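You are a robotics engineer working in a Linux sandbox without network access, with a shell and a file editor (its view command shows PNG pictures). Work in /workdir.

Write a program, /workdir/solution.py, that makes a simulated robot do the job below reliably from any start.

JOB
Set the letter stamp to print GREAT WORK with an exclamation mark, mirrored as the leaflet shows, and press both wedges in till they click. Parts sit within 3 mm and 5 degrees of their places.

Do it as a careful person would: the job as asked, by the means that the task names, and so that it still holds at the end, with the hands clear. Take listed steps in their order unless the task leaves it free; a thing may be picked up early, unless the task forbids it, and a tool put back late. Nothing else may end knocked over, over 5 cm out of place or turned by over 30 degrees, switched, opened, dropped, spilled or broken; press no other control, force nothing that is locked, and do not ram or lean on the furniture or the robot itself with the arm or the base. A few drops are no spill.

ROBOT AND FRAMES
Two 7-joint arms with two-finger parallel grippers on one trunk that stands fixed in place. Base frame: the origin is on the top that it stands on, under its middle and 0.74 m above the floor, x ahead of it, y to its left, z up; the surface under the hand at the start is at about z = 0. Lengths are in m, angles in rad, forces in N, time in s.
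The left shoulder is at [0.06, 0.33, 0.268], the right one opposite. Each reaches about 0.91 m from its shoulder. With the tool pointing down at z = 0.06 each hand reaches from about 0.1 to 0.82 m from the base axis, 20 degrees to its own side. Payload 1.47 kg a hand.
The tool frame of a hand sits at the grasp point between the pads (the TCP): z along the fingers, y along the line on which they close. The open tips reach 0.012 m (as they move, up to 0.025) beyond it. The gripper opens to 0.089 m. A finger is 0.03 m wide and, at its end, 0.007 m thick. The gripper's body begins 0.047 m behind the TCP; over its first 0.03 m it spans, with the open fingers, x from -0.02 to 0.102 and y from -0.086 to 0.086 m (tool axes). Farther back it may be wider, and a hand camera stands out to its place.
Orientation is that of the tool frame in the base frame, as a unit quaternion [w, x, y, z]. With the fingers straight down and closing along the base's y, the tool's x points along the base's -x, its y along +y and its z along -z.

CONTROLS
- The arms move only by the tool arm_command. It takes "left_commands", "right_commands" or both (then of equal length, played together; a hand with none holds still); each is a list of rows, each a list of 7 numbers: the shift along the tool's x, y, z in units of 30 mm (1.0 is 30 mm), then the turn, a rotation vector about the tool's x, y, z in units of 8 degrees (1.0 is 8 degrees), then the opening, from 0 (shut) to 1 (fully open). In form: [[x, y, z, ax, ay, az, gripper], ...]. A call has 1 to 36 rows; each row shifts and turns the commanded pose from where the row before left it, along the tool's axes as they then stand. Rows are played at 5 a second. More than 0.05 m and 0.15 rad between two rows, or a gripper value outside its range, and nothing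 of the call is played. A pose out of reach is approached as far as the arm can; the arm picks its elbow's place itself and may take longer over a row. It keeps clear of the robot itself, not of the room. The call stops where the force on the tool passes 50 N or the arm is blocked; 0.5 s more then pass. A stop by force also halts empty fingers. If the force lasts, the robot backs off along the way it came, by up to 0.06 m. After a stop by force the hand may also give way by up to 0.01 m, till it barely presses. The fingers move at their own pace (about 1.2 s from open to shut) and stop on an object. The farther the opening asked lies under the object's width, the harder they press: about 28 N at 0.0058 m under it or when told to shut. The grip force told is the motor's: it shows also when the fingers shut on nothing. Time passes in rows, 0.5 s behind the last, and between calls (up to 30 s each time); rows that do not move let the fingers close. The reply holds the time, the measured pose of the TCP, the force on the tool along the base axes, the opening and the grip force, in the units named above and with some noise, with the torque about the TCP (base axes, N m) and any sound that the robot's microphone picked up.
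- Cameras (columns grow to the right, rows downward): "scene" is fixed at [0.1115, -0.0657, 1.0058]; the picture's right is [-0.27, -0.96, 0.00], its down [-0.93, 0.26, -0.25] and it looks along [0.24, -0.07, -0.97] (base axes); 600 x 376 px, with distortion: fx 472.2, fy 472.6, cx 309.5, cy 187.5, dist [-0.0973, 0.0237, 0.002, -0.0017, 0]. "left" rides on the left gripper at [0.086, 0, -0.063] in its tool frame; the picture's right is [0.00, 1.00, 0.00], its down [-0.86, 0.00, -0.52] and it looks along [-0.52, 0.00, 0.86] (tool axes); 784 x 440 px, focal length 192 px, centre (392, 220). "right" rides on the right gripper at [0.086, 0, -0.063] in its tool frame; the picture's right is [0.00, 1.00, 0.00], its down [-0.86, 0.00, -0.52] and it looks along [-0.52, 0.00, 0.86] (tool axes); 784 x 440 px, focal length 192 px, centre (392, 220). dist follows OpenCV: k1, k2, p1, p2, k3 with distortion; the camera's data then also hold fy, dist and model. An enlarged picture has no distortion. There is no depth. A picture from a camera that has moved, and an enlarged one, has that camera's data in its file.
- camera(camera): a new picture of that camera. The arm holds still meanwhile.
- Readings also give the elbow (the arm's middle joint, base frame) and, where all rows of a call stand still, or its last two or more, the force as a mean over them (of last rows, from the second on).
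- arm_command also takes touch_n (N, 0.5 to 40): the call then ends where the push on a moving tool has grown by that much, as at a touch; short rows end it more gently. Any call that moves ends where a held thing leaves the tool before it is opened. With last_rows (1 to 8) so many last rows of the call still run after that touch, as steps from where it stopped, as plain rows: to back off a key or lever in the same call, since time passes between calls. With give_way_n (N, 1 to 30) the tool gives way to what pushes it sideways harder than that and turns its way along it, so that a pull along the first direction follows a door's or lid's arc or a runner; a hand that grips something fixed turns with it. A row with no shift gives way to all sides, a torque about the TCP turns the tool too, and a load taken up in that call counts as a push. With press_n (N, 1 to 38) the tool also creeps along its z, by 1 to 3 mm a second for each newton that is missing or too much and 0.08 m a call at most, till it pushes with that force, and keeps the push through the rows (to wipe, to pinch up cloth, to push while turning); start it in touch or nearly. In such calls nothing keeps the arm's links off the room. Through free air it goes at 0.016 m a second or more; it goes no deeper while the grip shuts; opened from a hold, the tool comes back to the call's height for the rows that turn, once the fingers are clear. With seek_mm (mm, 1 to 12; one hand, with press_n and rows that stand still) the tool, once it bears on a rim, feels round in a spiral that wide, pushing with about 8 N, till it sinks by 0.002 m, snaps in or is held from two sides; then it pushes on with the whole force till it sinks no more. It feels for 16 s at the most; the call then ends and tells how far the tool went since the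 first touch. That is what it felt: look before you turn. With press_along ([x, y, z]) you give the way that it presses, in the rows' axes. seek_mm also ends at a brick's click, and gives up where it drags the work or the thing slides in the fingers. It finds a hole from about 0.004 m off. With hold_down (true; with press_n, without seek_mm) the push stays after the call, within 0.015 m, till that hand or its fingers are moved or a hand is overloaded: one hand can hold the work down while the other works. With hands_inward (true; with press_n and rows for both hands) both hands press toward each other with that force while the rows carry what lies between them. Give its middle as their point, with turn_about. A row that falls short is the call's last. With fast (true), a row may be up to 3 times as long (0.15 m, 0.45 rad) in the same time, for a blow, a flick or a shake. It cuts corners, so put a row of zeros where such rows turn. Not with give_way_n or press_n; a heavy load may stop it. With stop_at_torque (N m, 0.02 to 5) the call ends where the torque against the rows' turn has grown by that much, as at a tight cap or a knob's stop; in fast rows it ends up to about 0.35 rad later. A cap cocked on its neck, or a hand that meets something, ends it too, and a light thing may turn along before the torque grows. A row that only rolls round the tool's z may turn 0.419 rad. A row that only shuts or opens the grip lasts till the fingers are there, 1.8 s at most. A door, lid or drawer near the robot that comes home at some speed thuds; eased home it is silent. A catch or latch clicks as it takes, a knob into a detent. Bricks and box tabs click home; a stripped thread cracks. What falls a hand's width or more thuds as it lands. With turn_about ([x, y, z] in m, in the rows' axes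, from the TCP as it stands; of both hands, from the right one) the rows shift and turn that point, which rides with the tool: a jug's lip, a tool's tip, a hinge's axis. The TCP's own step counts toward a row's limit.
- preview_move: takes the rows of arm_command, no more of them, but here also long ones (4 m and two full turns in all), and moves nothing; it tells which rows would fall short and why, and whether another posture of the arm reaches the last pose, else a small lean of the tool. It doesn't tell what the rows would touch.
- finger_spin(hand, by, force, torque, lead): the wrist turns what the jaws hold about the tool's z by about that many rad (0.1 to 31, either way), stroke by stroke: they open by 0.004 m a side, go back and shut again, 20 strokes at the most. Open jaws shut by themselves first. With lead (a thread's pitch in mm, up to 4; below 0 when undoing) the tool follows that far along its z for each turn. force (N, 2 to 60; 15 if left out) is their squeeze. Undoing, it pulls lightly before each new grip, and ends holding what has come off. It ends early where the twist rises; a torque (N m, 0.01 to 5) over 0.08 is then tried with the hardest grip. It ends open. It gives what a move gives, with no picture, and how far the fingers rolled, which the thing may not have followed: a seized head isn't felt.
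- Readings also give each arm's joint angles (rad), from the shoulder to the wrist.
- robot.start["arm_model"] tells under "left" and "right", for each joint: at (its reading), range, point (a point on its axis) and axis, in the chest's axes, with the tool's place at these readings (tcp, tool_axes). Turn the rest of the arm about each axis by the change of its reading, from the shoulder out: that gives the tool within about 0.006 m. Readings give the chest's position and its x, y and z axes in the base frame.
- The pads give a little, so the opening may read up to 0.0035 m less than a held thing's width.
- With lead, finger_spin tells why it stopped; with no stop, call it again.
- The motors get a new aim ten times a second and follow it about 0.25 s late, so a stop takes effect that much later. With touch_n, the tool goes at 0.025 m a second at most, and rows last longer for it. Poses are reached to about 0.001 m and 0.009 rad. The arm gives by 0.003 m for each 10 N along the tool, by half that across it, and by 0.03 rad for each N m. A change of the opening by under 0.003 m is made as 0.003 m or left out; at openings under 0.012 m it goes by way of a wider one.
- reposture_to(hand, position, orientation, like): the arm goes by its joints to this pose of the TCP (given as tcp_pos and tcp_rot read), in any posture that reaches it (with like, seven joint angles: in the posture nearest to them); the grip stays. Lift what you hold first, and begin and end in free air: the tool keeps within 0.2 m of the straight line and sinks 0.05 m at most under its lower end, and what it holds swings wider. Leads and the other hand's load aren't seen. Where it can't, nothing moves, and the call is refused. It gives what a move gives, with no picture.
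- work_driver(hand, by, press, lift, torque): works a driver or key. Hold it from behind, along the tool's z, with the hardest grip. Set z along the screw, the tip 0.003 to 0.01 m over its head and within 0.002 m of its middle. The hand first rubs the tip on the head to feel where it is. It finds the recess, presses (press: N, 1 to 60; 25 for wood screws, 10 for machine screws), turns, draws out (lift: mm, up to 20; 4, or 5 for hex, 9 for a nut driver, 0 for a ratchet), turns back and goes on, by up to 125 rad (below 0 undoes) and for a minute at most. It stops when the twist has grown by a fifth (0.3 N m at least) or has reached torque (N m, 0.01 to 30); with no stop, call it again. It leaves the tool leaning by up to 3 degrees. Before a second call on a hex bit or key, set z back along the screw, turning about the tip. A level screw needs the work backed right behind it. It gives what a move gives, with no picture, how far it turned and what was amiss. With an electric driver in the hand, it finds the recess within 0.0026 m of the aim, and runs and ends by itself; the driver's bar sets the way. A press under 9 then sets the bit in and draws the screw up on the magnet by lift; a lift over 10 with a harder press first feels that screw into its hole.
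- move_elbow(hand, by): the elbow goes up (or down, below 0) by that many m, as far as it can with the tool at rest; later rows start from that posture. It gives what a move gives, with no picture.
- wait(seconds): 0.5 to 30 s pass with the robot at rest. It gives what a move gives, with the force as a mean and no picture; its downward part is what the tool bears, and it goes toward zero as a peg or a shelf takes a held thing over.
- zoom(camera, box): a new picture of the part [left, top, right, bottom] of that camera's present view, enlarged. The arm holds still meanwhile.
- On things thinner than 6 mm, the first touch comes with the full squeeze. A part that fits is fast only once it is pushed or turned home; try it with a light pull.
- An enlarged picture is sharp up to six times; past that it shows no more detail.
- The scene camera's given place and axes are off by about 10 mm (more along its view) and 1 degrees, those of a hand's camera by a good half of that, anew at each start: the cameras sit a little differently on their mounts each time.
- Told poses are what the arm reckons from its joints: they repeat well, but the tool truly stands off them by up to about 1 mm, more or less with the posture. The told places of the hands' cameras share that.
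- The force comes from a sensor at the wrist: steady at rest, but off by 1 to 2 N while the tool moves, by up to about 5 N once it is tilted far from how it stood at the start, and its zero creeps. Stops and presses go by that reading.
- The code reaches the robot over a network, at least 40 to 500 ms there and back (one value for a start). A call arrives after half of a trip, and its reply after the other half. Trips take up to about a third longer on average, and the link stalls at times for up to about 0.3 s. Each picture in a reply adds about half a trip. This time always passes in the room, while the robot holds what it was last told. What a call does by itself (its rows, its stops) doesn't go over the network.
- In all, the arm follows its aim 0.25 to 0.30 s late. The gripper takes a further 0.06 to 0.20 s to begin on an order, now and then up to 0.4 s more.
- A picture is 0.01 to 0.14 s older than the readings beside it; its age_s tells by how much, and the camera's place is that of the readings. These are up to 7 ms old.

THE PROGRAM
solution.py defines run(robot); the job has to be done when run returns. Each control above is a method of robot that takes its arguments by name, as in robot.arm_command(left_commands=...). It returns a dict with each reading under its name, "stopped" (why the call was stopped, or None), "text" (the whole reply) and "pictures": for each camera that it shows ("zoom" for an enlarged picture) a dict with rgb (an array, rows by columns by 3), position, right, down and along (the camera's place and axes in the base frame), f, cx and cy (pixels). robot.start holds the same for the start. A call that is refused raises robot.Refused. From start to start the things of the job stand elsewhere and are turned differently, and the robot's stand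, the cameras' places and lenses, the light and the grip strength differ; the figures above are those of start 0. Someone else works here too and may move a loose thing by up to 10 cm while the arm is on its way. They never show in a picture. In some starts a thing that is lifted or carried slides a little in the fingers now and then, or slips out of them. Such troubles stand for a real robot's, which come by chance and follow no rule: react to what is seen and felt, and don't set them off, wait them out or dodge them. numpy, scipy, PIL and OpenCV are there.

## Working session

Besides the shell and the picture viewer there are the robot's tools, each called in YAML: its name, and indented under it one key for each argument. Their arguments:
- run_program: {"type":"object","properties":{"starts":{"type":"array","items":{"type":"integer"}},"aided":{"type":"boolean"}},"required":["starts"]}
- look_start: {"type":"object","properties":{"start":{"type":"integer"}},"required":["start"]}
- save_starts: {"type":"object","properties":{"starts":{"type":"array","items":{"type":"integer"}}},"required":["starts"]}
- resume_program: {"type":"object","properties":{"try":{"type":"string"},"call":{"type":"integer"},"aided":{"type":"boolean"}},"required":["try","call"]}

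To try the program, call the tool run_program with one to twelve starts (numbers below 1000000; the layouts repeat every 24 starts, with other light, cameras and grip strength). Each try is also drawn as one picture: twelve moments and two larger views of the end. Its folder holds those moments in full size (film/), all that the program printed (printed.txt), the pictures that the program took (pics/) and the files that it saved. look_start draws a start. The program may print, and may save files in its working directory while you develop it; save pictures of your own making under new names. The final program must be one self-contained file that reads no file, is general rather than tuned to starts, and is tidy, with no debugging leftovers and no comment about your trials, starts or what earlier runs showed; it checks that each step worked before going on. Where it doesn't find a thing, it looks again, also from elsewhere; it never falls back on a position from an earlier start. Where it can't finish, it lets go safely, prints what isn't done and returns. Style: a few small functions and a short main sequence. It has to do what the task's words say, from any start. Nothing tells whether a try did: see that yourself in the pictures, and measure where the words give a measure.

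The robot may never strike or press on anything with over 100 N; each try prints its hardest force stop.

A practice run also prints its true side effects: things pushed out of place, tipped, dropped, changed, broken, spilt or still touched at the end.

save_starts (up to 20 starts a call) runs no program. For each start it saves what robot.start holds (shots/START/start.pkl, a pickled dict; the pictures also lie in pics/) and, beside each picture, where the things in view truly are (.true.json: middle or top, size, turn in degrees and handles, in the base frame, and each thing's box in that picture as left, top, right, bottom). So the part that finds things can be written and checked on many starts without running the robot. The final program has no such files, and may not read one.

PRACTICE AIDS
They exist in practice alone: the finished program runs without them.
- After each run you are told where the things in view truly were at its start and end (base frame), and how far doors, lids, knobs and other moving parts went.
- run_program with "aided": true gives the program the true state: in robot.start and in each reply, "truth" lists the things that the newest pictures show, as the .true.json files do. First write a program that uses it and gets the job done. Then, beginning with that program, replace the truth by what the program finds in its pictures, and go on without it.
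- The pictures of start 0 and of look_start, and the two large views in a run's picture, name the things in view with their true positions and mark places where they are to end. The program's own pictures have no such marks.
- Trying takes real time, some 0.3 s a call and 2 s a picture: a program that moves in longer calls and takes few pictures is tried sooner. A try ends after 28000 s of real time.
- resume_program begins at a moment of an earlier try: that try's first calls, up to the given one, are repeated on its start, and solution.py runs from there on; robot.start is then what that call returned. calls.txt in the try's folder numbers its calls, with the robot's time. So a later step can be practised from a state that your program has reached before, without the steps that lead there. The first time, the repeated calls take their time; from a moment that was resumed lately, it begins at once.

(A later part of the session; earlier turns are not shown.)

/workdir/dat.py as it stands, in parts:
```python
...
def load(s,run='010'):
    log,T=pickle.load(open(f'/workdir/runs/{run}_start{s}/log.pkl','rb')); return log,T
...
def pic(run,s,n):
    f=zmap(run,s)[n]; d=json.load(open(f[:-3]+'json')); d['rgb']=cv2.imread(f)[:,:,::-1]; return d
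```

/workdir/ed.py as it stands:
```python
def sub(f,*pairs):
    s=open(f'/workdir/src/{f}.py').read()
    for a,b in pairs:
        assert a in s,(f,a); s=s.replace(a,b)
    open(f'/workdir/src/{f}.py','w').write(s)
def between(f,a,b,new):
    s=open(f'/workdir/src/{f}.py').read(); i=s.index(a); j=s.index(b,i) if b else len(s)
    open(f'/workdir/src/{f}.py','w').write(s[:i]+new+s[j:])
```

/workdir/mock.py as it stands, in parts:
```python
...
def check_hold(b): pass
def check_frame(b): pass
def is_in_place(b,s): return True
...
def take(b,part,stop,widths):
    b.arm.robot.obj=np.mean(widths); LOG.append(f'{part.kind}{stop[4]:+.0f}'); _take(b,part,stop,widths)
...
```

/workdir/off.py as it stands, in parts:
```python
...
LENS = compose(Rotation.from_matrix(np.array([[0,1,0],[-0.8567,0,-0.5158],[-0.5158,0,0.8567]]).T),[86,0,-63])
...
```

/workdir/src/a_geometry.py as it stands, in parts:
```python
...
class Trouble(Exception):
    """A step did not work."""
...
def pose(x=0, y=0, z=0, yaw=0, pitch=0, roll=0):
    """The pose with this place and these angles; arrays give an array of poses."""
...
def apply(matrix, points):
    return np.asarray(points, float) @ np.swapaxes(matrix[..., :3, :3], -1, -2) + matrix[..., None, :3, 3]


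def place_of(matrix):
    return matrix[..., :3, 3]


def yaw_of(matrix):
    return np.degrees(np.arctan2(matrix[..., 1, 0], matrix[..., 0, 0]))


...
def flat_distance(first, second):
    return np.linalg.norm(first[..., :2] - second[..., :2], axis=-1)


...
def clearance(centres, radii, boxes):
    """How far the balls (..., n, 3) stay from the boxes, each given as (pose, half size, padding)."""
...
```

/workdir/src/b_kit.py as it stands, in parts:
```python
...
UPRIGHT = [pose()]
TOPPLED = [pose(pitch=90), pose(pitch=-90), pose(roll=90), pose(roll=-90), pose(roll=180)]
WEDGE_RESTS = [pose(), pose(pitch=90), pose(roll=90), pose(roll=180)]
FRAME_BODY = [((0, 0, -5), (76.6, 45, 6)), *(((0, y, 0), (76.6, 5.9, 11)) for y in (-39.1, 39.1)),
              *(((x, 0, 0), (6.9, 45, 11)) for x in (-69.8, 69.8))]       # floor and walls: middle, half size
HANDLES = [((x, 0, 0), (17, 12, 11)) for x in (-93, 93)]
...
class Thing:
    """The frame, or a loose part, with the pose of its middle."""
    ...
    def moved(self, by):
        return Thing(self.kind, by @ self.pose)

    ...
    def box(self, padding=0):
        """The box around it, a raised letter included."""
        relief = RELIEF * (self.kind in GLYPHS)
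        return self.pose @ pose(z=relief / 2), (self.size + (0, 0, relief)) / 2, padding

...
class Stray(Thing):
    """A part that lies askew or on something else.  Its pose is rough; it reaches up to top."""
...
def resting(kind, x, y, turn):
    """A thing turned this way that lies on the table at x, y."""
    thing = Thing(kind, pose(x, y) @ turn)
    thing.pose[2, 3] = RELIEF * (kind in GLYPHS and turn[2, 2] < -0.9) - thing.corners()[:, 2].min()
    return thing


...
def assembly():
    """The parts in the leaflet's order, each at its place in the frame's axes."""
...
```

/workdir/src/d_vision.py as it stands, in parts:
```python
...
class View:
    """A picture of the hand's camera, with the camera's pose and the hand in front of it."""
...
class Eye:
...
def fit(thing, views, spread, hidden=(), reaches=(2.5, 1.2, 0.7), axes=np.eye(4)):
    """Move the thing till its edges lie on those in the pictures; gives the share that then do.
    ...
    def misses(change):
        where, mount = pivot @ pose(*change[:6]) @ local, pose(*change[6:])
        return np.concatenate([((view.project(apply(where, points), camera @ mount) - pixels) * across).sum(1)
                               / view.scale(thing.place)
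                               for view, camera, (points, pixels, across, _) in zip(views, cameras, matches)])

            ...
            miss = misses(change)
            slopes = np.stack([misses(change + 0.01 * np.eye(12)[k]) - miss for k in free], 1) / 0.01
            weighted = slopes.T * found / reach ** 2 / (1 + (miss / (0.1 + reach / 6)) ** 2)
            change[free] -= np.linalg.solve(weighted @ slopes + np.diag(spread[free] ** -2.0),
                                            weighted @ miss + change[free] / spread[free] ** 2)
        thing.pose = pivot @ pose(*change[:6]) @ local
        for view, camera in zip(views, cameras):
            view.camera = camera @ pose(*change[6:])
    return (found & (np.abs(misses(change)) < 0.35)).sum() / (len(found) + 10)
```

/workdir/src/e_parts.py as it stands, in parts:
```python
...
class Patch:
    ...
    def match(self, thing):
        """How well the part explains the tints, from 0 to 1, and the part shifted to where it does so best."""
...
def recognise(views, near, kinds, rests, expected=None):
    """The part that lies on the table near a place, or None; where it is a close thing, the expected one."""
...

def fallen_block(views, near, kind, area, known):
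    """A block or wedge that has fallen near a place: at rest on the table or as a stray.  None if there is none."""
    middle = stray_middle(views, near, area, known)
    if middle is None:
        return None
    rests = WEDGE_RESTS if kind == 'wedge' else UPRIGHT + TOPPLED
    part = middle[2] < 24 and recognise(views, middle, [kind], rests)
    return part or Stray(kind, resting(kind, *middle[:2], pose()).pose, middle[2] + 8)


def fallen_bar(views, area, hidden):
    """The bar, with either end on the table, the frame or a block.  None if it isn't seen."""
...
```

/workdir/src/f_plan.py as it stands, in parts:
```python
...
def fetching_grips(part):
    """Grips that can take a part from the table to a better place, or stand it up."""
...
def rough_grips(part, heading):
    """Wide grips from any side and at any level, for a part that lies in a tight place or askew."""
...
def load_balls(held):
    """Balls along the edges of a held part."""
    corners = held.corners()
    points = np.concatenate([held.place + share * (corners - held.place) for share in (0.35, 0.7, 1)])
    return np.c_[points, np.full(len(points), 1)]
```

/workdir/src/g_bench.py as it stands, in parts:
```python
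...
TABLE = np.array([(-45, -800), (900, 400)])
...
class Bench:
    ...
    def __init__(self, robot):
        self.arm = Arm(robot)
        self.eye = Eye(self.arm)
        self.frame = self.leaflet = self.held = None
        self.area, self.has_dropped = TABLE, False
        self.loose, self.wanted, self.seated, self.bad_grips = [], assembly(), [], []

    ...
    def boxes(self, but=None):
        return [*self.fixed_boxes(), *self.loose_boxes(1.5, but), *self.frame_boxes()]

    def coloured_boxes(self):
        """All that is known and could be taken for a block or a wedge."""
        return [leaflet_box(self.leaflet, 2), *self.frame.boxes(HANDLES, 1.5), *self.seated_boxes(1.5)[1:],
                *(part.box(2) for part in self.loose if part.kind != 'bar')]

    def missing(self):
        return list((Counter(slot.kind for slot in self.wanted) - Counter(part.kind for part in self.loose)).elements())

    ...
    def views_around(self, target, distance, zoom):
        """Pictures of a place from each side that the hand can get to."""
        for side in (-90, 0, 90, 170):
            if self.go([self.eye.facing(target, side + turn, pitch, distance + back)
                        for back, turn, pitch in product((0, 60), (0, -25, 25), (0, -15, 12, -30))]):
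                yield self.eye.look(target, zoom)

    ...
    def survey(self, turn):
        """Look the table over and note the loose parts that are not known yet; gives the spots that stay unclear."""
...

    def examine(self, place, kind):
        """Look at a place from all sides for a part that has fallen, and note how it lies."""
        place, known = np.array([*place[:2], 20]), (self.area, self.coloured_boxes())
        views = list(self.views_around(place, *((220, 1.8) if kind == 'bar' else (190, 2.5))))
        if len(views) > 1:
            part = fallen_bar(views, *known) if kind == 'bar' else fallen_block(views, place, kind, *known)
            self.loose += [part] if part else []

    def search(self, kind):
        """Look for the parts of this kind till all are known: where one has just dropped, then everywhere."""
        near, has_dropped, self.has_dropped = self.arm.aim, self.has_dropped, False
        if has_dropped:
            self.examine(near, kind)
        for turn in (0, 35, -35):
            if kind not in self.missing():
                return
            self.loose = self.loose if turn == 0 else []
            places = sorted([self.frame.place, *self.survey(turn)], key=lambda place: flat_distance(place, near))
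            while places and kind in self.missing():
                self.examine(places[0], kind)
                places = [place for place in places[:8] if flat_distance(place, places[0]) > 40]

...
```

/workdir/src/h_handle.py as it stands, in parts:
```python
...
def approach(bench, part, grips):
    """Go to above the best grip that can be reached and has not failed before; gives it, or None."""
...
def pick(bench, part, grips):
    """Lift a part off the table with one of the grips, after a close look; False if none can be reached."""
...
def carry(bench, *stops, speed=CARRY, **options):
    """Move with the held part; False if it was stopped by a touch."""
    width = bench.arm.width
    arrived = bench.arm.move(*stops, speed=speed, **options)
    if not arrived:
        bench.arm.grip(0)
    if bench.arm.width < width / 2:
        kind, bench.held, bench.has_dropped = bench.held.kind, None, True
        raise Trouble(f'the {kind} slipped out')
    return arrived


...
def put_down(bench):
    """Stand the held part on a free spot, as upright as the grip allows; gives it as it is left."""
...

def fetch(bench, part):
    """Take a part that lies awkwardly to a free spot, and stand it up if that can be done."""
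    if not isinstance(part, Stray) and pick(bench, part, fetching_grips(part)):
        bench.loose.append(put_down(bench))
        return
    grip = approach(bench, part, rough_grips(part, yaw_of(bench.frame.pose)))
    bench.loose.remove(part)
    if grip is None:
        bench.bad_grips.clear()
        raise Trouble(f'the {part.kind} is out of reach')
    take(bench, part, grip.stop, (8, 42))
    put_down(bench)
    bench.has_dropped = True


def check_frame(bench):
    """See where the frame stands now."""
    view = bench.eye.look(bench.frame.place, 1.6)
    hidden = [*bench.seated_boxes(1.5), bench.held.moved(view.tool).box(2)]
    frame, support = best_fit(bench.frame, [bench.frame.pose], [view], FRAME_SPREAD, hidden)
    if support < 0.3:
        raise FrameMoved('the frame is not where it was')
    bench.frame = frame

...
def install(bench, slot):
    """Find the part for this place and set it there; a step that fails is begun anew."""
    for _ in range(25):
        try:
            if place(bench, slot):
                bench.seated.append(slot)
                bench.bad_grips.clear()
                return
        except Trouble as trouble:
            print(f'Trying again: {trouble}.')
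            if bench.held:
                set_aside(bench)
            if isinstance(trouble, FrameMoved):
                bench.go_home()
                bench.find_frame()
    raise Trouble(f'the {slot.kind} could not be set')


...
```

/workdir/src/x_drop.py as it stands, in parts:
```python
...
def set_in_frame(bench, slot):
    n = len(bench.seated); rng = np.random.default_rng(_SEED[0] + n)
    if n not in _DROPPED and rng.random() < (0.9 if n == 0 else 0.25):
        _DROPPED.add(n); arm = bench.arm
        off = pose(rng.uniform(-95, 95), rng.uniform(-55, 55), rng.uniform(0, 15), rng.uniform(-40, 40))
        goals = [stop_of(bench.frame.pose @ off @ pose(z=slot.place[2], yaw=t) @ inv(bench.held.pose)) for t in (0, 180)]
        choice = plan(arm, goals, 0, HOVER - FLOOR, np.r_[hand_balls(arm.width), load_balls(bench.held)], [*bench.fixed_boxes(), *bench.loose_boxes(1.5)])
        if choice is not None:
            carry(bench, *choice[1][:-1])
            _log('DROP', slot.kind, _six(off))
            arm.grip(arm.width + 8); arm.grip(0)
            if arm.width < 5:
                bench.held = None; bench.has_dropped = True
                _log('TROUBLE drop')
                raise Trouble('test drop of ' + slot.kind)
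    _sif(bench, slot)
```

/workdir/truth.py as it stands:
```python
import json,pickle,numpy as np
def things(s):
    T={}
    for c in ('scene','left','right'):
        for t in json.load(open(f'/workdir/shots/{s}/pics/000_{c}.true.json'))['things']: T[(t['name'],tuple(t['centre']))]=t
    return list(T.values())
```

```bash
cd /workdir; n=$(grep -n "DROP K" runs/014_start2/log.txt | cut -d: -f1); tail -n +$n runs/014_start2/log.txt | grep -v -E "zoom|arm_|repo" | sed 's/  */ /g; s/\[ /[/g; s/array//g; s/np.float64//' | cut -c1-200 | head -40; ls runs/014_start2/*.pkl | head -20; grep -h -E "FALLEN|DROP" runs/014_*/log.txt | sed 's/  */ /g; s/\[ /[/g; s/array//g; s/np.float64//' | cut -c1-190 | grep -v "'K', (\[26"
```

```text
[445 t656] DROP K [41.28 -32.44 5.5 15.24 0. 0. ]
[447 t659] TROUBLE drop
[448 t659] plan 24 0.1s [300.97 -157.24 120.15 -90. -0. ] [300.93 -149.21]
[451 t661] plan 24 0.1s [312.96 -145.15 120.16 -0. -0. ] [304.96 -153.21]
[454 t664] plan 24 0.1s [300.87 -133.14 120.15 90. -0. ] [308.93 -141.15]
[457 t668] plan 24 0.1s [289.04 -143.13 120.16 170. -0. ] [296.93 -136.47]
[459 t671] stray_middle [300.92 -145.19 20. ] -> [265.58 -165.45 14.17]
[459 t671] recognise [265.58 -165.45 14.17] None 
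[459 t671] FALLEN 2.8s 4 ('Stray', 'K', ([265.58, -165.45, 12.5 , 0. , 0. , 0. ]), (22.17193851871927)) TRUE letter k block [263. -165. 11.] yaw -57.0 tilt 90
[460 t671] plan 1 0.0s [320. -150. 280. 150. -0.] [299.36 -145.42]
[462 t678] >> fetch K
[462 t678] plan 864 0.0s None 
[462 t678] TROUBLE in fetch the K is out of reach
[466 t683] recognise [274.77 -165.71 15. ] None 
[467 t683] recognise [220.23 -140.37 15. ] None 
[470 t689] recognise [264.97 -165.41 15. ] None 
[471 t689] recognise [231.86 -134.62 15. ] ('wedge', ([235.76, -144.44, 6.7 , 121.06, 90. , 0. ])) TRUE locking wedge [237. -144. 7.] yaw -59.0 tilt 90
[472 t689] recognise [106.98 263.95 15. ] None 
[475 t694] recognise [267.16 -151.64 15. ] None 
[476 t694] recognise [224.97 -137.99 15. ] ('wedge', ([236.54, -143.84, 6.7 , 120.94, 90. , 0. ])) TRUE locking wedge [237. -144. 7.] yaw -59.0 tilt 90
[477 t694] recognise [109.52 269.85 15. ] None 
[479 t701] leaflet [514.38 -105.23 0. -89.5 0. 0. ] 0.55
[480 t701] plan 24 0.1s [334.87 -121.89 120.18 -90. -0. ] [331.61 -241.4 ]
[483 t705] plan 24 0.1s [346.96 -109.77 120.18 0. -0. ] [338.9 -117.85]
[486 t708] plan 24 0.1s [334.84 -97.67 120.19 90. -0. ] [342.92 -105.74]
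[489 t712] plan 24 0.1s [322.92 -107.68 120.2 170. -0. ] [330.87 -101.01]
[491 t715] stray_middle [334.86 -109.78 20. ] -> [264.32 -165.99 14.7 ]
[491 t715] recognise [264.32 -165.99 14.7 ] None 
[491 t715] FALLEN 2.6s 4 ('Stray', 'K', ([264.32, -165.99, 12.5 , 0. , 0. , 0. ]), (22.697238971755)) TRUE letter k block [263. -165. 11.] yaw -57.0 tilt 90
[492 t715] plan 1 0.0s [320. -150. 280. 150. -0.] [321.95 -121.79]
[494 t721] >> fetch K
[494 t721] plan 864 0.0s None 
[494 t721] TROUBLE in fetch the K is out of reach
[498 t726] recognise [273.2 -165.75 15. ] None 
[499 t726] recognise [218.7 -141.3 15. ] None 
[502 t732] recognise [264.37 -165.26 15. ] None 
[503 t732] recognise [232.66 -133.5 15. ] ('wedge', ([235.87, -144.26, 6.7 , 120.93, 90. , 0. ])) TRUE locking wedge [237. -144. 7.] yaw -59.0 tilt 90
[504 t732] recognise [347.38 270.97 15. ] None 
[505 t732] recognise [110.66 270.03 15. ] None 
[506 t732] recognise [288.56 270.74 15. ] None 
runs/014_start2/fallen0067.pkl
runs/014_start2/fallen0095.pkl
runs/014_start2/fallen0156.pkl
runs/014_start2/fallen0183.pkl
runs/014_start2/fallen0459.pkl
runs/014_start2/fallen0491.pkl
runs/014_start2/fallen0526.pkl
runs/014_start2/fallen0558.pkl
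runs/014_start2/fallen0590.pkl
runs/014_start2/fallen0622.pkl
runs/014_start2/fallen0654.pkl
runs/014_start2/fallen0686.pkl
runs/014_start2/fallen0718.pkl
runs/014_start2/fallen0751.pkl
runs/014_start2/fallen0783.pkl
runs/014_start2/fallen0815.pkl
runs/014_start2/fallen0848.pkl
runs/014_start2/fallen0880.pkl
runs/014_start2/fallen0912.pkl
runs/014_start2/fallen0945.pkl
[55 t88] DROP bar [10.3 -5.64 3.63 38.09 0. 0. ]
[69 t108] FALLEN 5.2s 4 ('Stray', 'bar', ([280.57, -171.38, 29.34, -51.49, -0.1 , -1.16]), (36.24430413696114)) TRUE line bar [280. -172. 31.] yaw -52.0 tilt 0
[97 t150] FALLEN 5.6s 4 ('Thing', 'bar', ([389.57, -128.16, 6.9 , -59.33, 0. , 0. ]), '') TRUE line bar [389. -128. 7.] yaw -59.0 tilt 0
[131 t212] DROP G [41.64 -13.51 5.49 -15.87 0. 0. ]
[145 t227] FALLEN 0.2s 4 ('Stray', 'G', ([262.89, -180.69, 12.5 , 0. , 0. , 0. ]), (33.841742130228546)) TRUE letter g block [262. -181. 30.] yaw -90.0 tilt 48
[173 t265] FALLEN 3.2s 4 ('Thing', 'G', ([377.76, -157.56, 11.7 , -91. , 0. , 90. ]), '') TRUE letter g block [376. -158. 12.] yaw -90.0 tilt 90
[248 t370] DROP E [25.05 -39.44 7.91 35.66 0. 0. ]
[262 t390] FALLEN 0.1s 4 ('Stray', 'E', ([247.08, -186.18, 12.5 , 0. , 0. , 0. ]), (42.18552812071331)) TRUE letter e block [247. -187. 38.] yaw 125.0 tilt 0
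[290 t430] FALLEN 2.6s 4 ('Thing', 'E', ([390.06, -187.77, 12.5 , 123.84, 0. , 0. ]), '') TRUE letter e block [390. -188. 14.] yaw 124.0 tilt 0
[413 t607] DROP O [-65.16 6.91 7.3 30.18 0. 0. ]
[427 t622] FALLEN 0.2s 4 ('Stray', 'O', ([295.25, -93.42, 12.5 , 0. , 0. , 0. ]), (41.71346912486917)) TRUE letter o block [294. -93. 40.] yaw -67.0 tilt 9
[454 t661] FALLEN 3.0s 4 ('Thing', 'O', ([390.28, -98.14, 12.5 , 89.57, 0. , 0. ]), '') TRUE letter o block [390. -98. 14.] yaw -90.0 tilt 0
[512 t737] DROP K [-41.74 6.21 6.97 -32.97 0. 0. ]
[554 t796] FALLEN 3.2s 4 ('Thing', 'K', ([241.98, -7.56, 11.7 , 90.27, 0. , -90. ]), '') TRUE letter k block [241. -8. 12.] yaw 90.0 tilt 90
[645 t923] DROP wedge [20.14 -46.38 9.21 2.75 0. 0. ]
[659 t938] FALLEN 2.4s 4 ('Thing', 'wedge', ([215.4 , -198.08, 6.7 , -144.88, 90. , 0. ]), '') TRUE locking wedge [215. -198. 7.] yaw 35.0 tilt 90
[687 t980] FALLEN 2.3s 4 ('Thing', 'wedge', ([239.97, -8.33, 6.7 , -145.68, 90. , 0. ]), '') TRUE locking wedge [239. -8. 7.] yaw 35.0 tilt 90
[53 t90] DROP bar [60.48 11.98 10.91 -38.46 0. 0. ]
[67 t106] FALLEN 5.0s 4 ('Stray', 'bar', ([341.59, -168.27, 29.26, -126.37, -0.12, 1.1 ]), (36.15761439588249)) TRUE line bar [342. -168. 31.] yaw -127.0 tilt 0
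[95 t150] FALLEN 5.3s 4 ('Thing', 'bar', ([420.35, -226.93, 6.9 , -119.87, 0. , 0. ]), '') TRUE line bar [421. -227. 7.] yaw -120.0 tilt 0
[142 t233] DROP G [69.28 -23.44 14.86 31.81 0. 0. ]
[156 t253] FALLEN 3.3s 4 ('Thing', 'G', ([300.15, -204.51, 11.7 , 85.11, -90. , 0. ]), '') TRUE letter g block [300. -205. 12.] yaw 175.0 tilt 90
[183 t293] FALLEN 3.1s 4 ('Thing', 'G', ([424.06, -226.28, 11.7 , -174.26, 0. , -90. ]), '') TRUE letter g block [424. -228. 12.] yaw -174.0 tilt 90
[445 t656] DROP K [41.28 -32.44 5.5 15.24 0. 0. ]
[59 t103] DROP bar [52.97 -34.67 1.91 26.47 0. 0. ]
[73 t124] FALLEN 5.5s 4 ('Stray', 'bar', ([258.5 , -108.8 , 30.17, -60.95, -0.08, 1.48]), (37.07370627119617)) TRUE line bar [259. -109. 31.] yaw -61.0 tilt 0
[101 t170] FALLEN 5.3s 4 ('Thing', 'bar', ([390.51, -117.88, 6.9 , -60.11, 0. , 0. ]), '') TRUE line bar [390. -118. 7.] yaw -60.0 tilt 0
[266 t420] DROP W [-83.29 21.18 5.95 26.17 0. 0. ]
[280 t441] FALLEN 2.8s 4 ('Stray', 'W', ([409.18, 87.9 , 12.5 , 0. , 0. , 0. ]), (26.900727802037846)) TRUE letter w block [420. 91. 12.] yaw -69.0 tilt 90
[315 t499] FALLEN 3.2s 4 ('Thing', 'W', ([420.01, 90.77, 11.7 , -69.66, 0. , -90. ]), '') TRUE letter w block [421. 91. 12.] yaw -69.0 tilt 90
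[408 t654] DROP R [-9.31 -41.76 6.28 0.96 0. 0. ]
[422 t670] FALLEN 0.1s 4 ('Stray', 'R', ([263.88, -48.82, 12.5 , 0. , 0. , 0. ]), (33.677507702841496)) TRUE letter r block [265. -49. 30.] yaw 90.0 tilt 44
[455 t721] FALLEN 0.1s 4 ('Stray', 'R', ([263.57, -53.66, 12.5 , 0. , 0. , 0. ]), (34.59688346883469)) TRUE letter r block [264. -54. 30.] yaw 90.0 tilt 45
[483 t764] FALLEN 2.5s 4 ('Thing', 'R', ([382.57, -53.26, 12.5 , 58.65, 0. , 0. ]), '') TRUE letter r block [382. -53. 14.] yaw 59.0 tilt 0
[535 t845] DROP K [-70.93 -10.82 1.6 -30.05 0. 0. ]
[549 t865] FALLEN 3.0s 4 ('Thing', 'K', ([239.06, 54.71, 11.7 , 53.9 , 0. , -90. ]), '') TRUE letter k block [238. 55. 12.] yaw 55.0 tilt 90
[71 t108] DROP bar [60.37 -41.13 7.4 -8.57 0. 0. ]
[85 t122] FALLEN 5.6s 4 None 
```

```bash
cd /workdir && python3 - <<'E'
from ed import *
sub('e_parts',('''def fallen_block(views, near, kind, area, known):
    """A block or wedge that has fallen near a place: at rest on the table or as a stray.  None if there is none."""''',
'''def fallen_block(views, near, kinds, area, known):
    """A block or wedge that has fallen near a place, or None.  A stray is taken to be of the first kind."""'''),
('''    rests = WEDGE_RESTS if kind == 'wedge' else UPRIGHT + TOPPLED
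    part = middle[2] < 24 and recognise(views, middle, [kind], rests)
    return part or Stray(kind, resting(kind, *middle[:2], pose()).pose, middle[2] + 8)''',
'''    part = middle[2] < 24 and recognise(views, middle, kinds, UPRIGHT + TOPPLED)
    return part or Stray(kinds[0], resting(kinds[0], *middle[:2], pose()).pose, middle[2] + 8)'''))
between('g_bench','    def examine(self, place, kind):','        for turn in (0, 35, -35):',
'''    def examine(self, place, kind):
        """Look at a place from all sides for a part that has fallen, and note how it lies."""
        kinds, known = [kind, *sorted(set(self.missing()) - {kind, 'bar'})], (self.area, self.coloured_boxes())
        for _ in range(2):
            place = np.array([*place[:2], 20])
            views = list(self.views_around(place, *((220, 1.8) if kind == 'bar' else (190, 2.5))))
            if len(views) < 2:
                return
            part = fallen_bar(views, *known) if kind == 'bar' else fallen_block(views, place, kinds, *known)
            if not isinstance(part, Stray) or flat_distance(part.place, place) < 60:
                break
            place = part.place
        self.loose += [part] if part else []

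    def search(self, kind):
        """Look for the parts of this kind till all are known: where one has just dropped, then everywhere."""
        near, dropped, self.dropped = self.arm.aim, self.dropped, None
        if dropped:
            self.examine(near, dropped)
''')
sub('g_bench',("self.frame = self.leaflet = self.held = None\n        self.area, self.has_dropped = TABLE, False\n        self.loose, self.wanted, self.seated, self.bad_grips = [], assembly(), [], []",
"self.frame = self.leaflet = self.held = self.dropped = None\n        self.area, self.loose, self.wanted, self.seated, self.bad_grips = TABLE, [], assembly(), [], []"))
sub('h_handle',("""        kind, bench.held, bench.has_dropped = bench.held.kind, None, True
        raise Trouble(f'the {kind} slipped out')""","""        bench.dropped, bench.held = bench.held.kind, None
        raise Trouble(f'the {bench.dropped} slipped out')"""),
("""    for _ in range(25):
        try:
""","""    for attempt in range(1, 32):
        if attempt % 8 == 0:
            bench.loose, bench.dropped, bench.bad_grips = [], None, []
        try:
"""),
('''    """Find the part for this place and set it there; a step that fails is begun anew."""''',
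'''    """Find the part for this place and set it there.  A step that fails is begun anew, at times from a new survey."""'''))
between('h_handle','def fetch(bench, part):','def check_frame',
'''def fetch(bench, part):
    """Take a part that lies awkwardly to a free spot, and stand it up if that can be done; False if out of reach."""
    if not isinstance(part, Stray) and pick(bench, part, fetching_grips(part)):
        bench.loose.append(put_down(bench))
        return True
    grip = approach(bench, part, rough_grips(part, yaw_of(bench.frame.pose)))
    if grip:
        bench.loose.remove(part)
        take(bench, part, grip.stop, (8, 42))
        bench.dropped = put_down(bench).kind
    return grip is not None


def make_room(bench, part):
    """Take away the nearest neighbour of a part that the fingers can't get at."""
    gaps = {other: clearance(load_balls(part)[:, :3], 0, [other.box()]) for other in bench.loose if other is not part}
    if not any(fetch(bench, other) for other in sorted(gaps, key=gaps.get) if gaps[other] < 45):
        bench.loose.remove(part)
        bench.bad_grips.clear()
        raise Trouble(f'the {part.kind} is out of reach')


''')
sub('h_handle',("""        fetch(bench, part)
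        return False
""","""        if not fetch(bench, part):
            make_room(bench, part)
        return False
"""))
sub('x_drop',("bench.held = None; bench.has_dropped = True","bench.held = None; bench.dropped = slot.kind"))
E
python3 mock.py 3; for p in "3 bar" "4 W"; do set -- $p; n=$(grep -n "TROUBLE in pick the $2 lies" runs/014_start$1/log.txt | head -1| cut -d: -f1); sed -n "$((n-9)),$((n+1))p" runs/014_start$1/log.txt | sed 's/  */ /g; s/\[ /[/g; s/array//g' | cut -c1-200; done
```

```text
3 missing [] bar-0 G-0 R-0 E+12 >[ 393. -114.]+12 E+0 A-0 T+0 W-0 O-0 R-0 K+12 >[ 393. -174.]+12 K+0 !+0 wedge+22 >[159.  44.]-68 wedge-0 wedge-68 >[ 390. -219.]+22 wedge-0 bad 0 t 490 cpu 8
[42 t72] repo 0 {'hand': 'right'} [330. -301.7 304.6 -90.28 -25.07] w88.8 F [-0.3 0. 0. ] M [0.01 -0.02 0.01] 
[43 t72] leaflet [475.5 -47.52 0. -90.5 0. 0. ] 0.55
[43 t72] oblong bar [362.82 132.28 6.9 -6. 0. 0. ] 0.062
[44 t78] repo 0 {'hand': 'right'} [319.6 -149.9 279.5 -61.34 -0.18] w88.8 F [-0.2 -0.2 0. ] M [0.06 -0.02 0. ] 
[44 t78] >> pick bar
[45 t78] plan 2 0.1s [362.82 132.28 27.9 -6. -0. ] [334.27 -55.91]
[46 t82] arm_ 9 [362.8 132.2 77.9 -5.96 0.13] w29.7 F [-0.3 -0.3 0.3] M [0.06 -0.04 0. ] 
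[47 t82] best_fit bar 25 [361.88 147.12 6.9 -7.3 0. 0. ] moved [3.51 30.66 0. -1.3 0. 0. ] q0.49 TRUE line bar [361. 147. 7.] yaw 173.0 tilt 0
[47 t82] best_fit bar 7 [361.87 147.15 6.9 -7.29 0. 0. ] moved [2.99 0.02 0. 0.01 0. 0. ] q0.48 TRUE line bar [361. 147. 7.] yaw 173.0 tilt 0
[47 t82] TROUBLE in pick the bar lies otherwise than expected
[48 t82] plan 1 0.0s [320. -150. 280. -28.08 0. ] [348.55 38.19]
[261 t372] best_fit T 3 [356.81 -73.25 25.07 -89.25 -1.08 -1. ] moved [-0.02 0.25 0.31 0.35 -1.08 -1. ] q0.66 TRUE letter t block [356. -72. 26.] yaw -90.0 tilt 0
[261 t372] >> install W
[262 t372] plan 1 0.0s [320. -150. 280. -96.61 -0. ] [344.26 -94.93]
[263 t374] arm_ 7 [319.5 -150.4 279.7 -96.65 0.18] w31.8 F [0.2 -0.3 -0.3] M [0.04 0.05 0. ] 
[264 t375] repo 0 {'hand': 'right'} [320.1 -150.3 280.1 -96.65 0.09] w31.8 F [-0.1 -0.2 -0.5] M [0.04 0. 0. ] 
[264 t375] >> pick W
[265 t375] plan 2 0.1s [258.38 -81.16 40.6 62.71 -0. ] [299.46 -127.05]
[266 t380] arm_ 21 [258.7 -80.8 91.6 62.93 0.32] w36.6 F [0. -0.4 -0.6] M [0.07 0.03 0.01] 
[267 t380] recognise [259.43 -79.11 12.5 ] ('W', ([254.58, -74.2 , 12.5 , 46.01, 0. , 0. ])) TRUE letter w block [254. -74. 14.] yaw 45.0 tilt 0
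[267 t380] TROUBLE in pick the W lies otherwise than expected
[268 t380] plan 1 0.0s [320. -150. 280. 45.97 -0. ] [278.92 -104.11]
```

```bash
cd /workdir && python3 - <<'E'
from PIL import Image
import glob
fs=['runs/013_start0/o0576_fitbar.jpg','runs/013_start0/o0582_fitbar.jpg','runs/014_start3/o0047_fitbar.jpg','runs/013_start0/o0622_fitbar.jpg']
ims=[Image.open(f) for f in fs]; w,h=ims[0].size
M=Image.new('RGB',(2*w,2*h))
for i,im in enumerate(ims): M.paste(im,((i%2)*w,(i//2)*h))
M.save('v/m1.png'); print(M.size)
E
```

```text
(1568, 880)
```

View /workdir/v/m1.png

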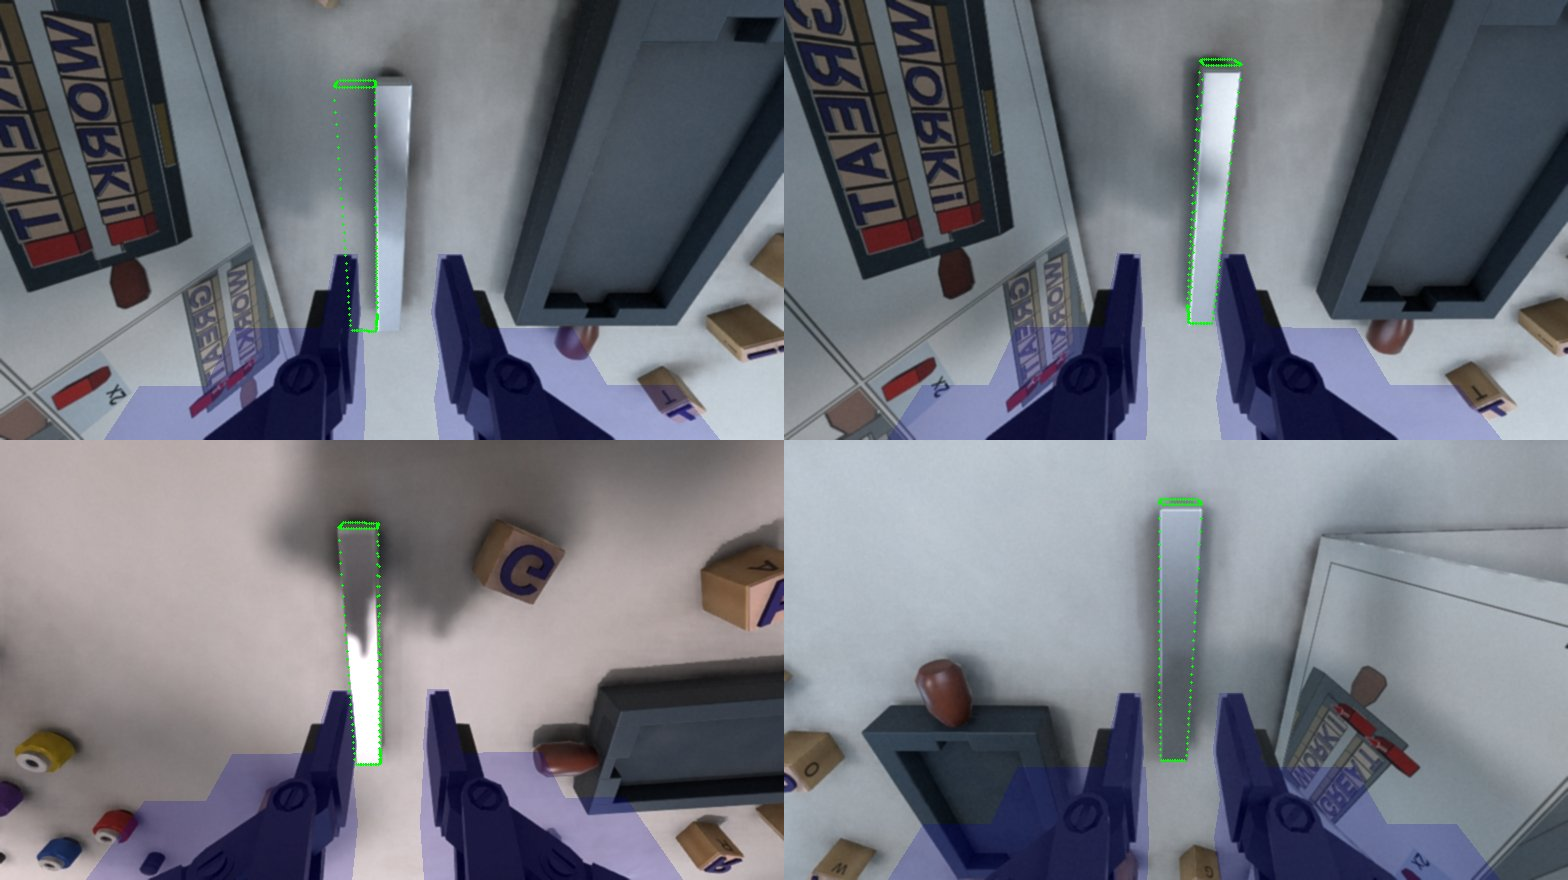

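```bash
cd /workdir && cat dat.py off.py recdata.py | head -90; ls runs; du -sh runs; df -h . | tail -1
```

```text
import pickle,glob,numpy as np,cv2
def load(s,run='010'):
    log,T=pickle.load(open(f'/workdir/runs/{run}_start{s}/log.pkl','rb')); return log,T
def sheet(ims,cols,out,scale=1,labels=None):
    ims=[np.ascontiguousarray(i[:,:,::-1]) if i.ndim==3 else cv2.cvtColor(i,cv2.COLOR_GRAY2BGR) for i in ims]
    ims=[cv2.resize(i,None,fx=scale,fy=scale,interpolation=cv2.INTER_AREA) for i in ims]
    h=max(i.shape[0] for i in ims); w=max(i.shape[1] for i in ims)
    M=np.zeros((h*((len(ims)+cols-1)//cols),w*cols,3),np.uint8)
    for k,i in enumerate(ims):
        if labels: cv2.putText(i,str(labels[k]),(3,12),0,0.42,(0,255,255),1)
        M[k//cols*h:k//cols*h+i.shape[0],k%cols*w:k%cols*w+i.shape[1]]=i
    cv2.imwrite('/workdir/v/'+out,M)
S=[1,2,3,5,6,7,8,9]
import json,functools
@functools.lru_cache
def zmap(run,s):
    d=f'/workdir/runs/{run}_start{s}'
    calls=[int(l.split()[0]) for l in open(d+'/calls.txt') if l.split()[-1]=='zoom']
    return dict(zip(calls,sorted(glob.glob(d+'/pics/*_zoom.png'),key=lambda f:int(f.split('/')[-1].split('_')[0]))))
def pic(run,s,n):
    f=zmap(run,s)[n]; d=json.load(open(f[:-3]+'json')); d['rgb']=cv2.imread(f)[:,:,::-1]; return d
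import time
from dat import *
G={}
exec(''.join(open(f'/workdir/src/{f}.py').read() for f in('a_geometry','b_kit','c_arm','d_vision','e_parts')),globals())
np.set_printoptions(precision=2,suppress=True,linewidth=200)
LENS = compose(Rotation.from_matrix(np.array([[0,1,0],[-0.8567,0,-0.5158],[-0.5158,0,0.8567]]).T),[86,0,-63])
def views(log,pre,mount=np.eye(4),op=88.8): return [View(p,mount,LENS,op) for tag,p,_,_ in log if tag.startswith(pre)]
def tr(T,name): return [np.array([*np.array(t['centre'])*1000,t['yaw']]) for t in T if t['name']==name]
def overlay(view,things,gain=1.3,hidden=()):
    im=np.clip(view.image*gain,0,255).astype(np.uint8)
    m=view.clear_of(hidden); im[m<.5]=(im[m<.5]*0.6+np.array([0,0,60])).astype(np.uint8)
    for t in things:
        p,_=edge_points(t,view)
        for q in view.project(apply(t.pose,p)): cv2.circle(im,(int(round(q[0])),int(round(q[1]))),0,(0,255,0),1)
    return im
def six(T): return np.r_[T[:3,3],Rotation.from_matrix(T[:3,:3]).as_euler('ZYX',degrees=True)]
import re,pickle
from off import *
def cases(run,starts):
    out=[]
    for s in starts:
        mount=pickle.load(open(f'/workdir/runs/{run}_start{s}/state00.pkl','rb'))['mount']; w=88.8; stage=None
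        for l in open(f'/workdir/runs/{run}_start{s}/log.txt'):
            m=re.search(r' w([\d.]+) F',l)
            if m: w=float(m.group(1))
            m=re.search(r'>> pick (\S+)',l)
            if m: stage=m.group(1)
            m=re.match(r'\[(\d+) t\d+\] recognise \[([^\]]*)\] (.*)',l)
            if m:
                n=int(m.group(1)); near=np.array(m.group(2).split(),float)
                r=re.match(r"\('(\S+)', array\(\[([^\]]*)\]",m.group(3))
                th=r and Thing(r.group(1),pose(*np.array(r.group(2).split(','),float)))
                out.append(dict(run=run,s=s,n=n,near=near,thing=th,w=w,mount=mount,stage=stage)); stage=None
    return out
def view_of(c): return View(pic(c['run'],c['s'],c['n']),c['mount'],LENS,c['w'])
002_start0
003_start0
004_start0
005_start0
006_start0
007_start0
008_start0
009_start11
009_start5
010_start1
010_start2
010_start3
010_start5
010_start6
010_start7
010_start8
010_start9
011_start0
011_start1
012_start10
012_start11
012_start2
012_start3
012_start4
012_start5
012_start6
012_start7
012_start8
012_start9
013_start0
013_start1
013_start2
014_start1
014_start2
014_start3
014_start4
2.1G	runs
/dev/vda        252G  3.6G   78G   5% /
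```

```bash
cd /workdir && python3 - <<'E'
from ed import *
sub('d_vision',("""    return (found & (np.abs(misses(change)) < 0.35)).sum() / (len(found) + 10)
""","""    good = found & (np.abs(misses(change)) < 0.35)
    if thing.kind == 'bar':       # one of its flanks alone is any straight edge: both have to fit
        eyes = apply(inv(thing.pose), [place_of(view.camera) for view in views])
        left = np.concatenate([np.cross(match[0], eye)[:, 0] > 0 for match, eye in zip(matches, eyes)])
        return np.sqrt(np.prod([good[side].sum() / (side.sum() + 5) for side in (left, ~left)]))
    return good.sum() / (len(good) + 10)
"""))
E
cat > t25.py <<'E'
import re,pickle,sys
from off import *
for d in sorted(glob.glob('runs/01[1-4]_start*')):
    run,s=re.match(r'runs/(\d+)_start(\d+)',d).groups(); s=int(s)
    st=pickle.load(open(d+'/state00.pkl','rb')); w=88.8; last=None; seen=set(); stage=''
    for l in open(d+'/log.txt'):
        m=re.search(r' w([\d.]+) F',l)
        if m: w=float(m.group(1))
        m=re.search(r'>> (\S+)',l)
        if m: stage=m.group(1)
        m=re.match(r'\[(\d+) t\d+\] best_fit bar (\d+) \[([^\]]*)\].* q([\d.]+) TRUE line bar \[([^\]]*)\] yaw (\S+) tilt (\S+)',l)
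        if not m or stage not in('pick','is_in_place','set_in_frame'): continue
        n=int(m.group(1))
        if n in seen: continue
        seen.add(n)
        v=View(pic(run,s,n),st['mount'],LENS,w); c=np.array(m.group(5).split(),float); yaw=float(m.group(6)); tilt=float(m.group(7)); got=pose(*np.array(m.group(3).split(),float))
        if stage!='pick':
            th=Thing('bar',got); q=fit(th,[v],(1,1,1,1,1,1)); print(run,s,n,stage,'old',m.group(4),'new %.2f'%q); continue
        if c[2]>20: continue
        fr=Thing('frame',st['frame']); hid=fr.boxes(FRAME_BODY+HANDLES,1.5); out=[]
        for roll in (0,90):
            base=resting('bar',*c[:2],pose(yaw=yaw)@pose(roll=roll)); res=[]
            for dx,dy in product(range(-6,7,3),range(-24,25,8)):
                th=base.moved(pose(*pose(yaw=yaw)[:2,:2]@[dx,dy])); q=fit(th,[v],(4,4,0,3,0,0),hid,(5,3,2.5,1.2,0.7))
                res.append((q,*((th.place-c)[:2]@pose(yaw=yaw)[:2,:2])))
            res=np.array(res); ok=np.abs(res[:,2])<3.5
            out.append('roll%d true %.2f (dx %.1f) false %.2f'%(roll,res[ok,0].max(initial=0),res[res[:,0].argmax(),1],res[~ok,0].max(initial=0)))
        print(run,s,n,'tilt',tilt,'old',m.group(4),*out)
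E
python3 t25.py
```

```text
011 0 59 tilt 0.0 old 0.79 roll0 true 0.67 (dx 2.4) false 0.26 roll90 true 0.36 (dx -2.5) false 0.28
011 0 66 set_in_frame old 0.58 new 0.60
011 0 73 set_in_frame old 0.62 new 0.58
011 0 80 set_in_frame old 0.71 new 0.80
011 1 59 tilt 0.0 old 0.77 roll0 true 0.66 (dx -0.5) false 0.31 roll90 true 0.40 (dx -1.3) false 0.21
011 1 66 set_in_frame old 0.73 new 0.69
012 10 49 tilt 0.0 old 0.72 roll0 true 0.76 (dx -0.7) false 0.23 roll90 true 0.37 (dx -3.1) false 0.25
012 10 69 tilt 0.0 old 0.73 roll0 true 0.71 (dx -0.5) false 0.37 roll90 true 0.42 (dx -3.2) false 0.26
012 10 77 set_in_frame old 0.77 new 0.64
012 10 82 is_in_place old 0.71 new 0.72
012 11 49 tilt 0.0 old 0.60 roll0 true 0.57 (dx -0.3) false 0.33 roll90 true 0.37 (dx 3.4) false 0.38
012 11 57 set_in_frame old 0.57 new 0.60
012 11 64 is_in_place old 0.68 new 0.63
012 2 48 tilt 0.0 old 0.51 roll0 true 0.56 (dx 0.4) false 0.35 roll90 true 0.40 (dx -1.5) false 0.36
012 2 56 set_in_frame old 0.77 new 0.78
012 2 61 is_in_place old 0.53 new 0.54
012 3 49 tilt 0.0 old 0.60 roll0 true 0.63 (dx -1.0) false 0.29 roll90 true 0.32 (dx -1.2) false 0.28
012 3 55 tilt 0.0 old 0.69 roll0 true 0.62 (dx -1.0) false 0.26 roll90 true 0.43 (dx 0.8) false 0.31
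012 3 63 set_in_frame old 0.83 new 0.83
012 3 68 is_in_place old 0.60 new 0.54
012 4 51 tilt 0.0 old 0.84 roll0 true 0.84 (dx -0.6) false 0.30 roll90 true 0.33 (dx -1.7) false 0.29
012 4 68 tilt 0.0 old 0.51 roll0 true 0.52 (dx -3.2) false 0.30 roll90 true 0.38 (dx -4.8) false 0.18
012 4 76 set_in_frame old 0.74 new 0.72
012 4 83 is_in_place old 0.64 new 0.66
012 5 48 tilt 0.0 old 0.45 roll0 true 0.43 (dx -1.6) false 0.34 roll90 true 0.44 (dx 0.5) false 0.38
012 5 56 set_in_frame old 0.65 new 0.70
012 5 61 is_in_place old 0.67 new 0.61
012 6 53 tilt 0.0 old 0.52 roll0 true 0.54 (dx -0.6) false 0.33 roll90 true 0.28 (dx -0.2) false 0.33
012 6 62 set_in_frame old 0.72 new 0.78
012 6 69 is_in_place old 0.69 new 0.65
012 7 49 tilt 0.0 old 0.57 roll0 true 0.49 (dx -1.4) false 0.41 roll90 true 0.37 (dx -4.1) false 0.25
012 7 57 set_in_frame old 0.41 new 0.40
012 7 62 is_in_place old 0.48 new 0.39
012 8 52 tilt 0.0 old 0.52 roll0 true 0.47 (dx -1.6) false 0.34 roll90 true 0.45 (dx 0.2) false 0.27
012 8 69 tilt 0.0 old 0.65 roll0 true 0.63 (dx -1.4) false 0.34 roll90 true 0.34 (dx -4.3) false 0.26
012 8 77 set_in_frame old 0.79 new 0.80
012 8 84 is_in_place old 0.59 new 0.51
012 9 51 tilt 0.0 old 0.49 roll0 true 0.47 (dx 0.1) false 0.38 roll90 true 0.32 (dx 0.1) false 0.24
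012 9 59 set_in_frame old 0.66 new 0.65
012 9 65 is_in_place old 0.52 new 0.49
013 0 55 tilt 0.0 old 0.63 roll0 true 0.63 (dx 0.6) false 0.34 roll90 true 0.37 (dx 2.8) false 0.34
013 0 539 tilt 90.0 old 0.57 roll0 true 0.36 (dx -3.1) false 0.28 roll90 true 0.60 (dx -0.2) false 0.37
013 0 556 tilt 90.0 old 0.52 roll0 true 0.42 (dx -0.6) false 0.22 roll90 true 0.49 (dx 0.4) false 0.24
013 0 576 tilt 90.0 old 0.57 roll0 true 0.41 (dx 1.1) false 0.37 roll90 true 0.64 (dx 0.2) false 0.29
013 0 582 tilt 90.0 old 0.35 roll0 true 0.36 (dx 0.4) false 0.30 roll90 true 0.41 (dx 1.0) false 0.27
013 0 588 tilt 90.0 old 0.49 roll0 true 0.39 (dx 1.0) false 0.28 roll90 true 0.46 (dx 1.0) false 0.28
013 0 622 tilt 180.0 old 0.49 roll0 true 0.50 (dx -0.7) false 0.34 roll90 true 0.43 (dx -3.9) false 0.30
013 0 630 set_in_frame old 0.74 new 0.72
013 0 635 is_in_place old 0.68 new 0.75
013 1 67 tilt 0.0 old 0.68 roll0 true 0.68 (dx -0.7) false 0.26 roll90 true 0.48 (dx -1.4) false 0.28
013 2 55 tilt 0.0 old 0.49 roll0 true 0.42 (dx 0.5) false 0.26 roll90 true 0.37 (dx 0.8) false 0.32
014 1 49 tilt 0.0 old 0.57 roll0 true 0.58 (dx 0.2) false 0.33 roll90 true 0.44 (dx 1.5) false 0.37
014 1 103 tilt 0.0 old 0.65 roll0 true 0.69 (dx 0.8) false 0.32 roll90 true 0.42 (dx 4.0) false 0.34
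014 1 111 set_in_frame old 0.70 new 0.72
014 1 119 is_in_place old 0.54 new 0.49
014 2 47 tilt 0.0 old 0.46 roll0 true 0.41 (dx 0.3) false 0.32 roll90 true 0.40 (dx 2.8) false 0.32
014 2 101 tilt 0.0 old 0.74 roll0 true 0.72 (dx 1.0) false 0.37 roll90 true 0.49 (dx 3.5) false 0.29
014 2 109 set_in_frame old 0.76 new 0.70
014 2 114 is_in_place old 0.46 new 0.43
014 3 47 tilt 0.0 old 0.49 roll0 true 0.50 (dx -0.9) false 0.33 roll90 true 0.44 (dx -3.2) false 0.32
014 3 53 tilt 0.0 old 0.58 roll0 true 0.52 (dx -0.8) false 0.28 roll90 true 0.46 (dx -3.2) false 0.18
014 3 107 tilt 0.0 old 0.58 roll0 true 0.60 (dx 0.6) false 0.45 roll90 true 0.46 (dx 2.7) false 0.33
014 3 115 set_in_frame old 0.73 new 0.68
014 3 122 is_in_place old 0.78 new 0.77
014 4 48 tilt 0.0 old 0.71 roll0 true 0.71 (dx -0.8) false 0.24 roll90 true 0.33 (dx -2.4) false 0.24
014 4 65 tilt 0.0 old 0.49 roll0 true 0.47 (dx -0.1) false 0.18 roll90 true 0.40 (dx -4.6) false 0.23
014 4 100 tilt 0.0 old 0.56 roll0 true 0.57 (dx -0.7) false 0.23 roll90 true 0.42 (dx -1.0) false 0.23
014 4 108 set_in_frame old 0.65 new 0.74
014 4 113 is_in_place old 0.40 new 0.48
```

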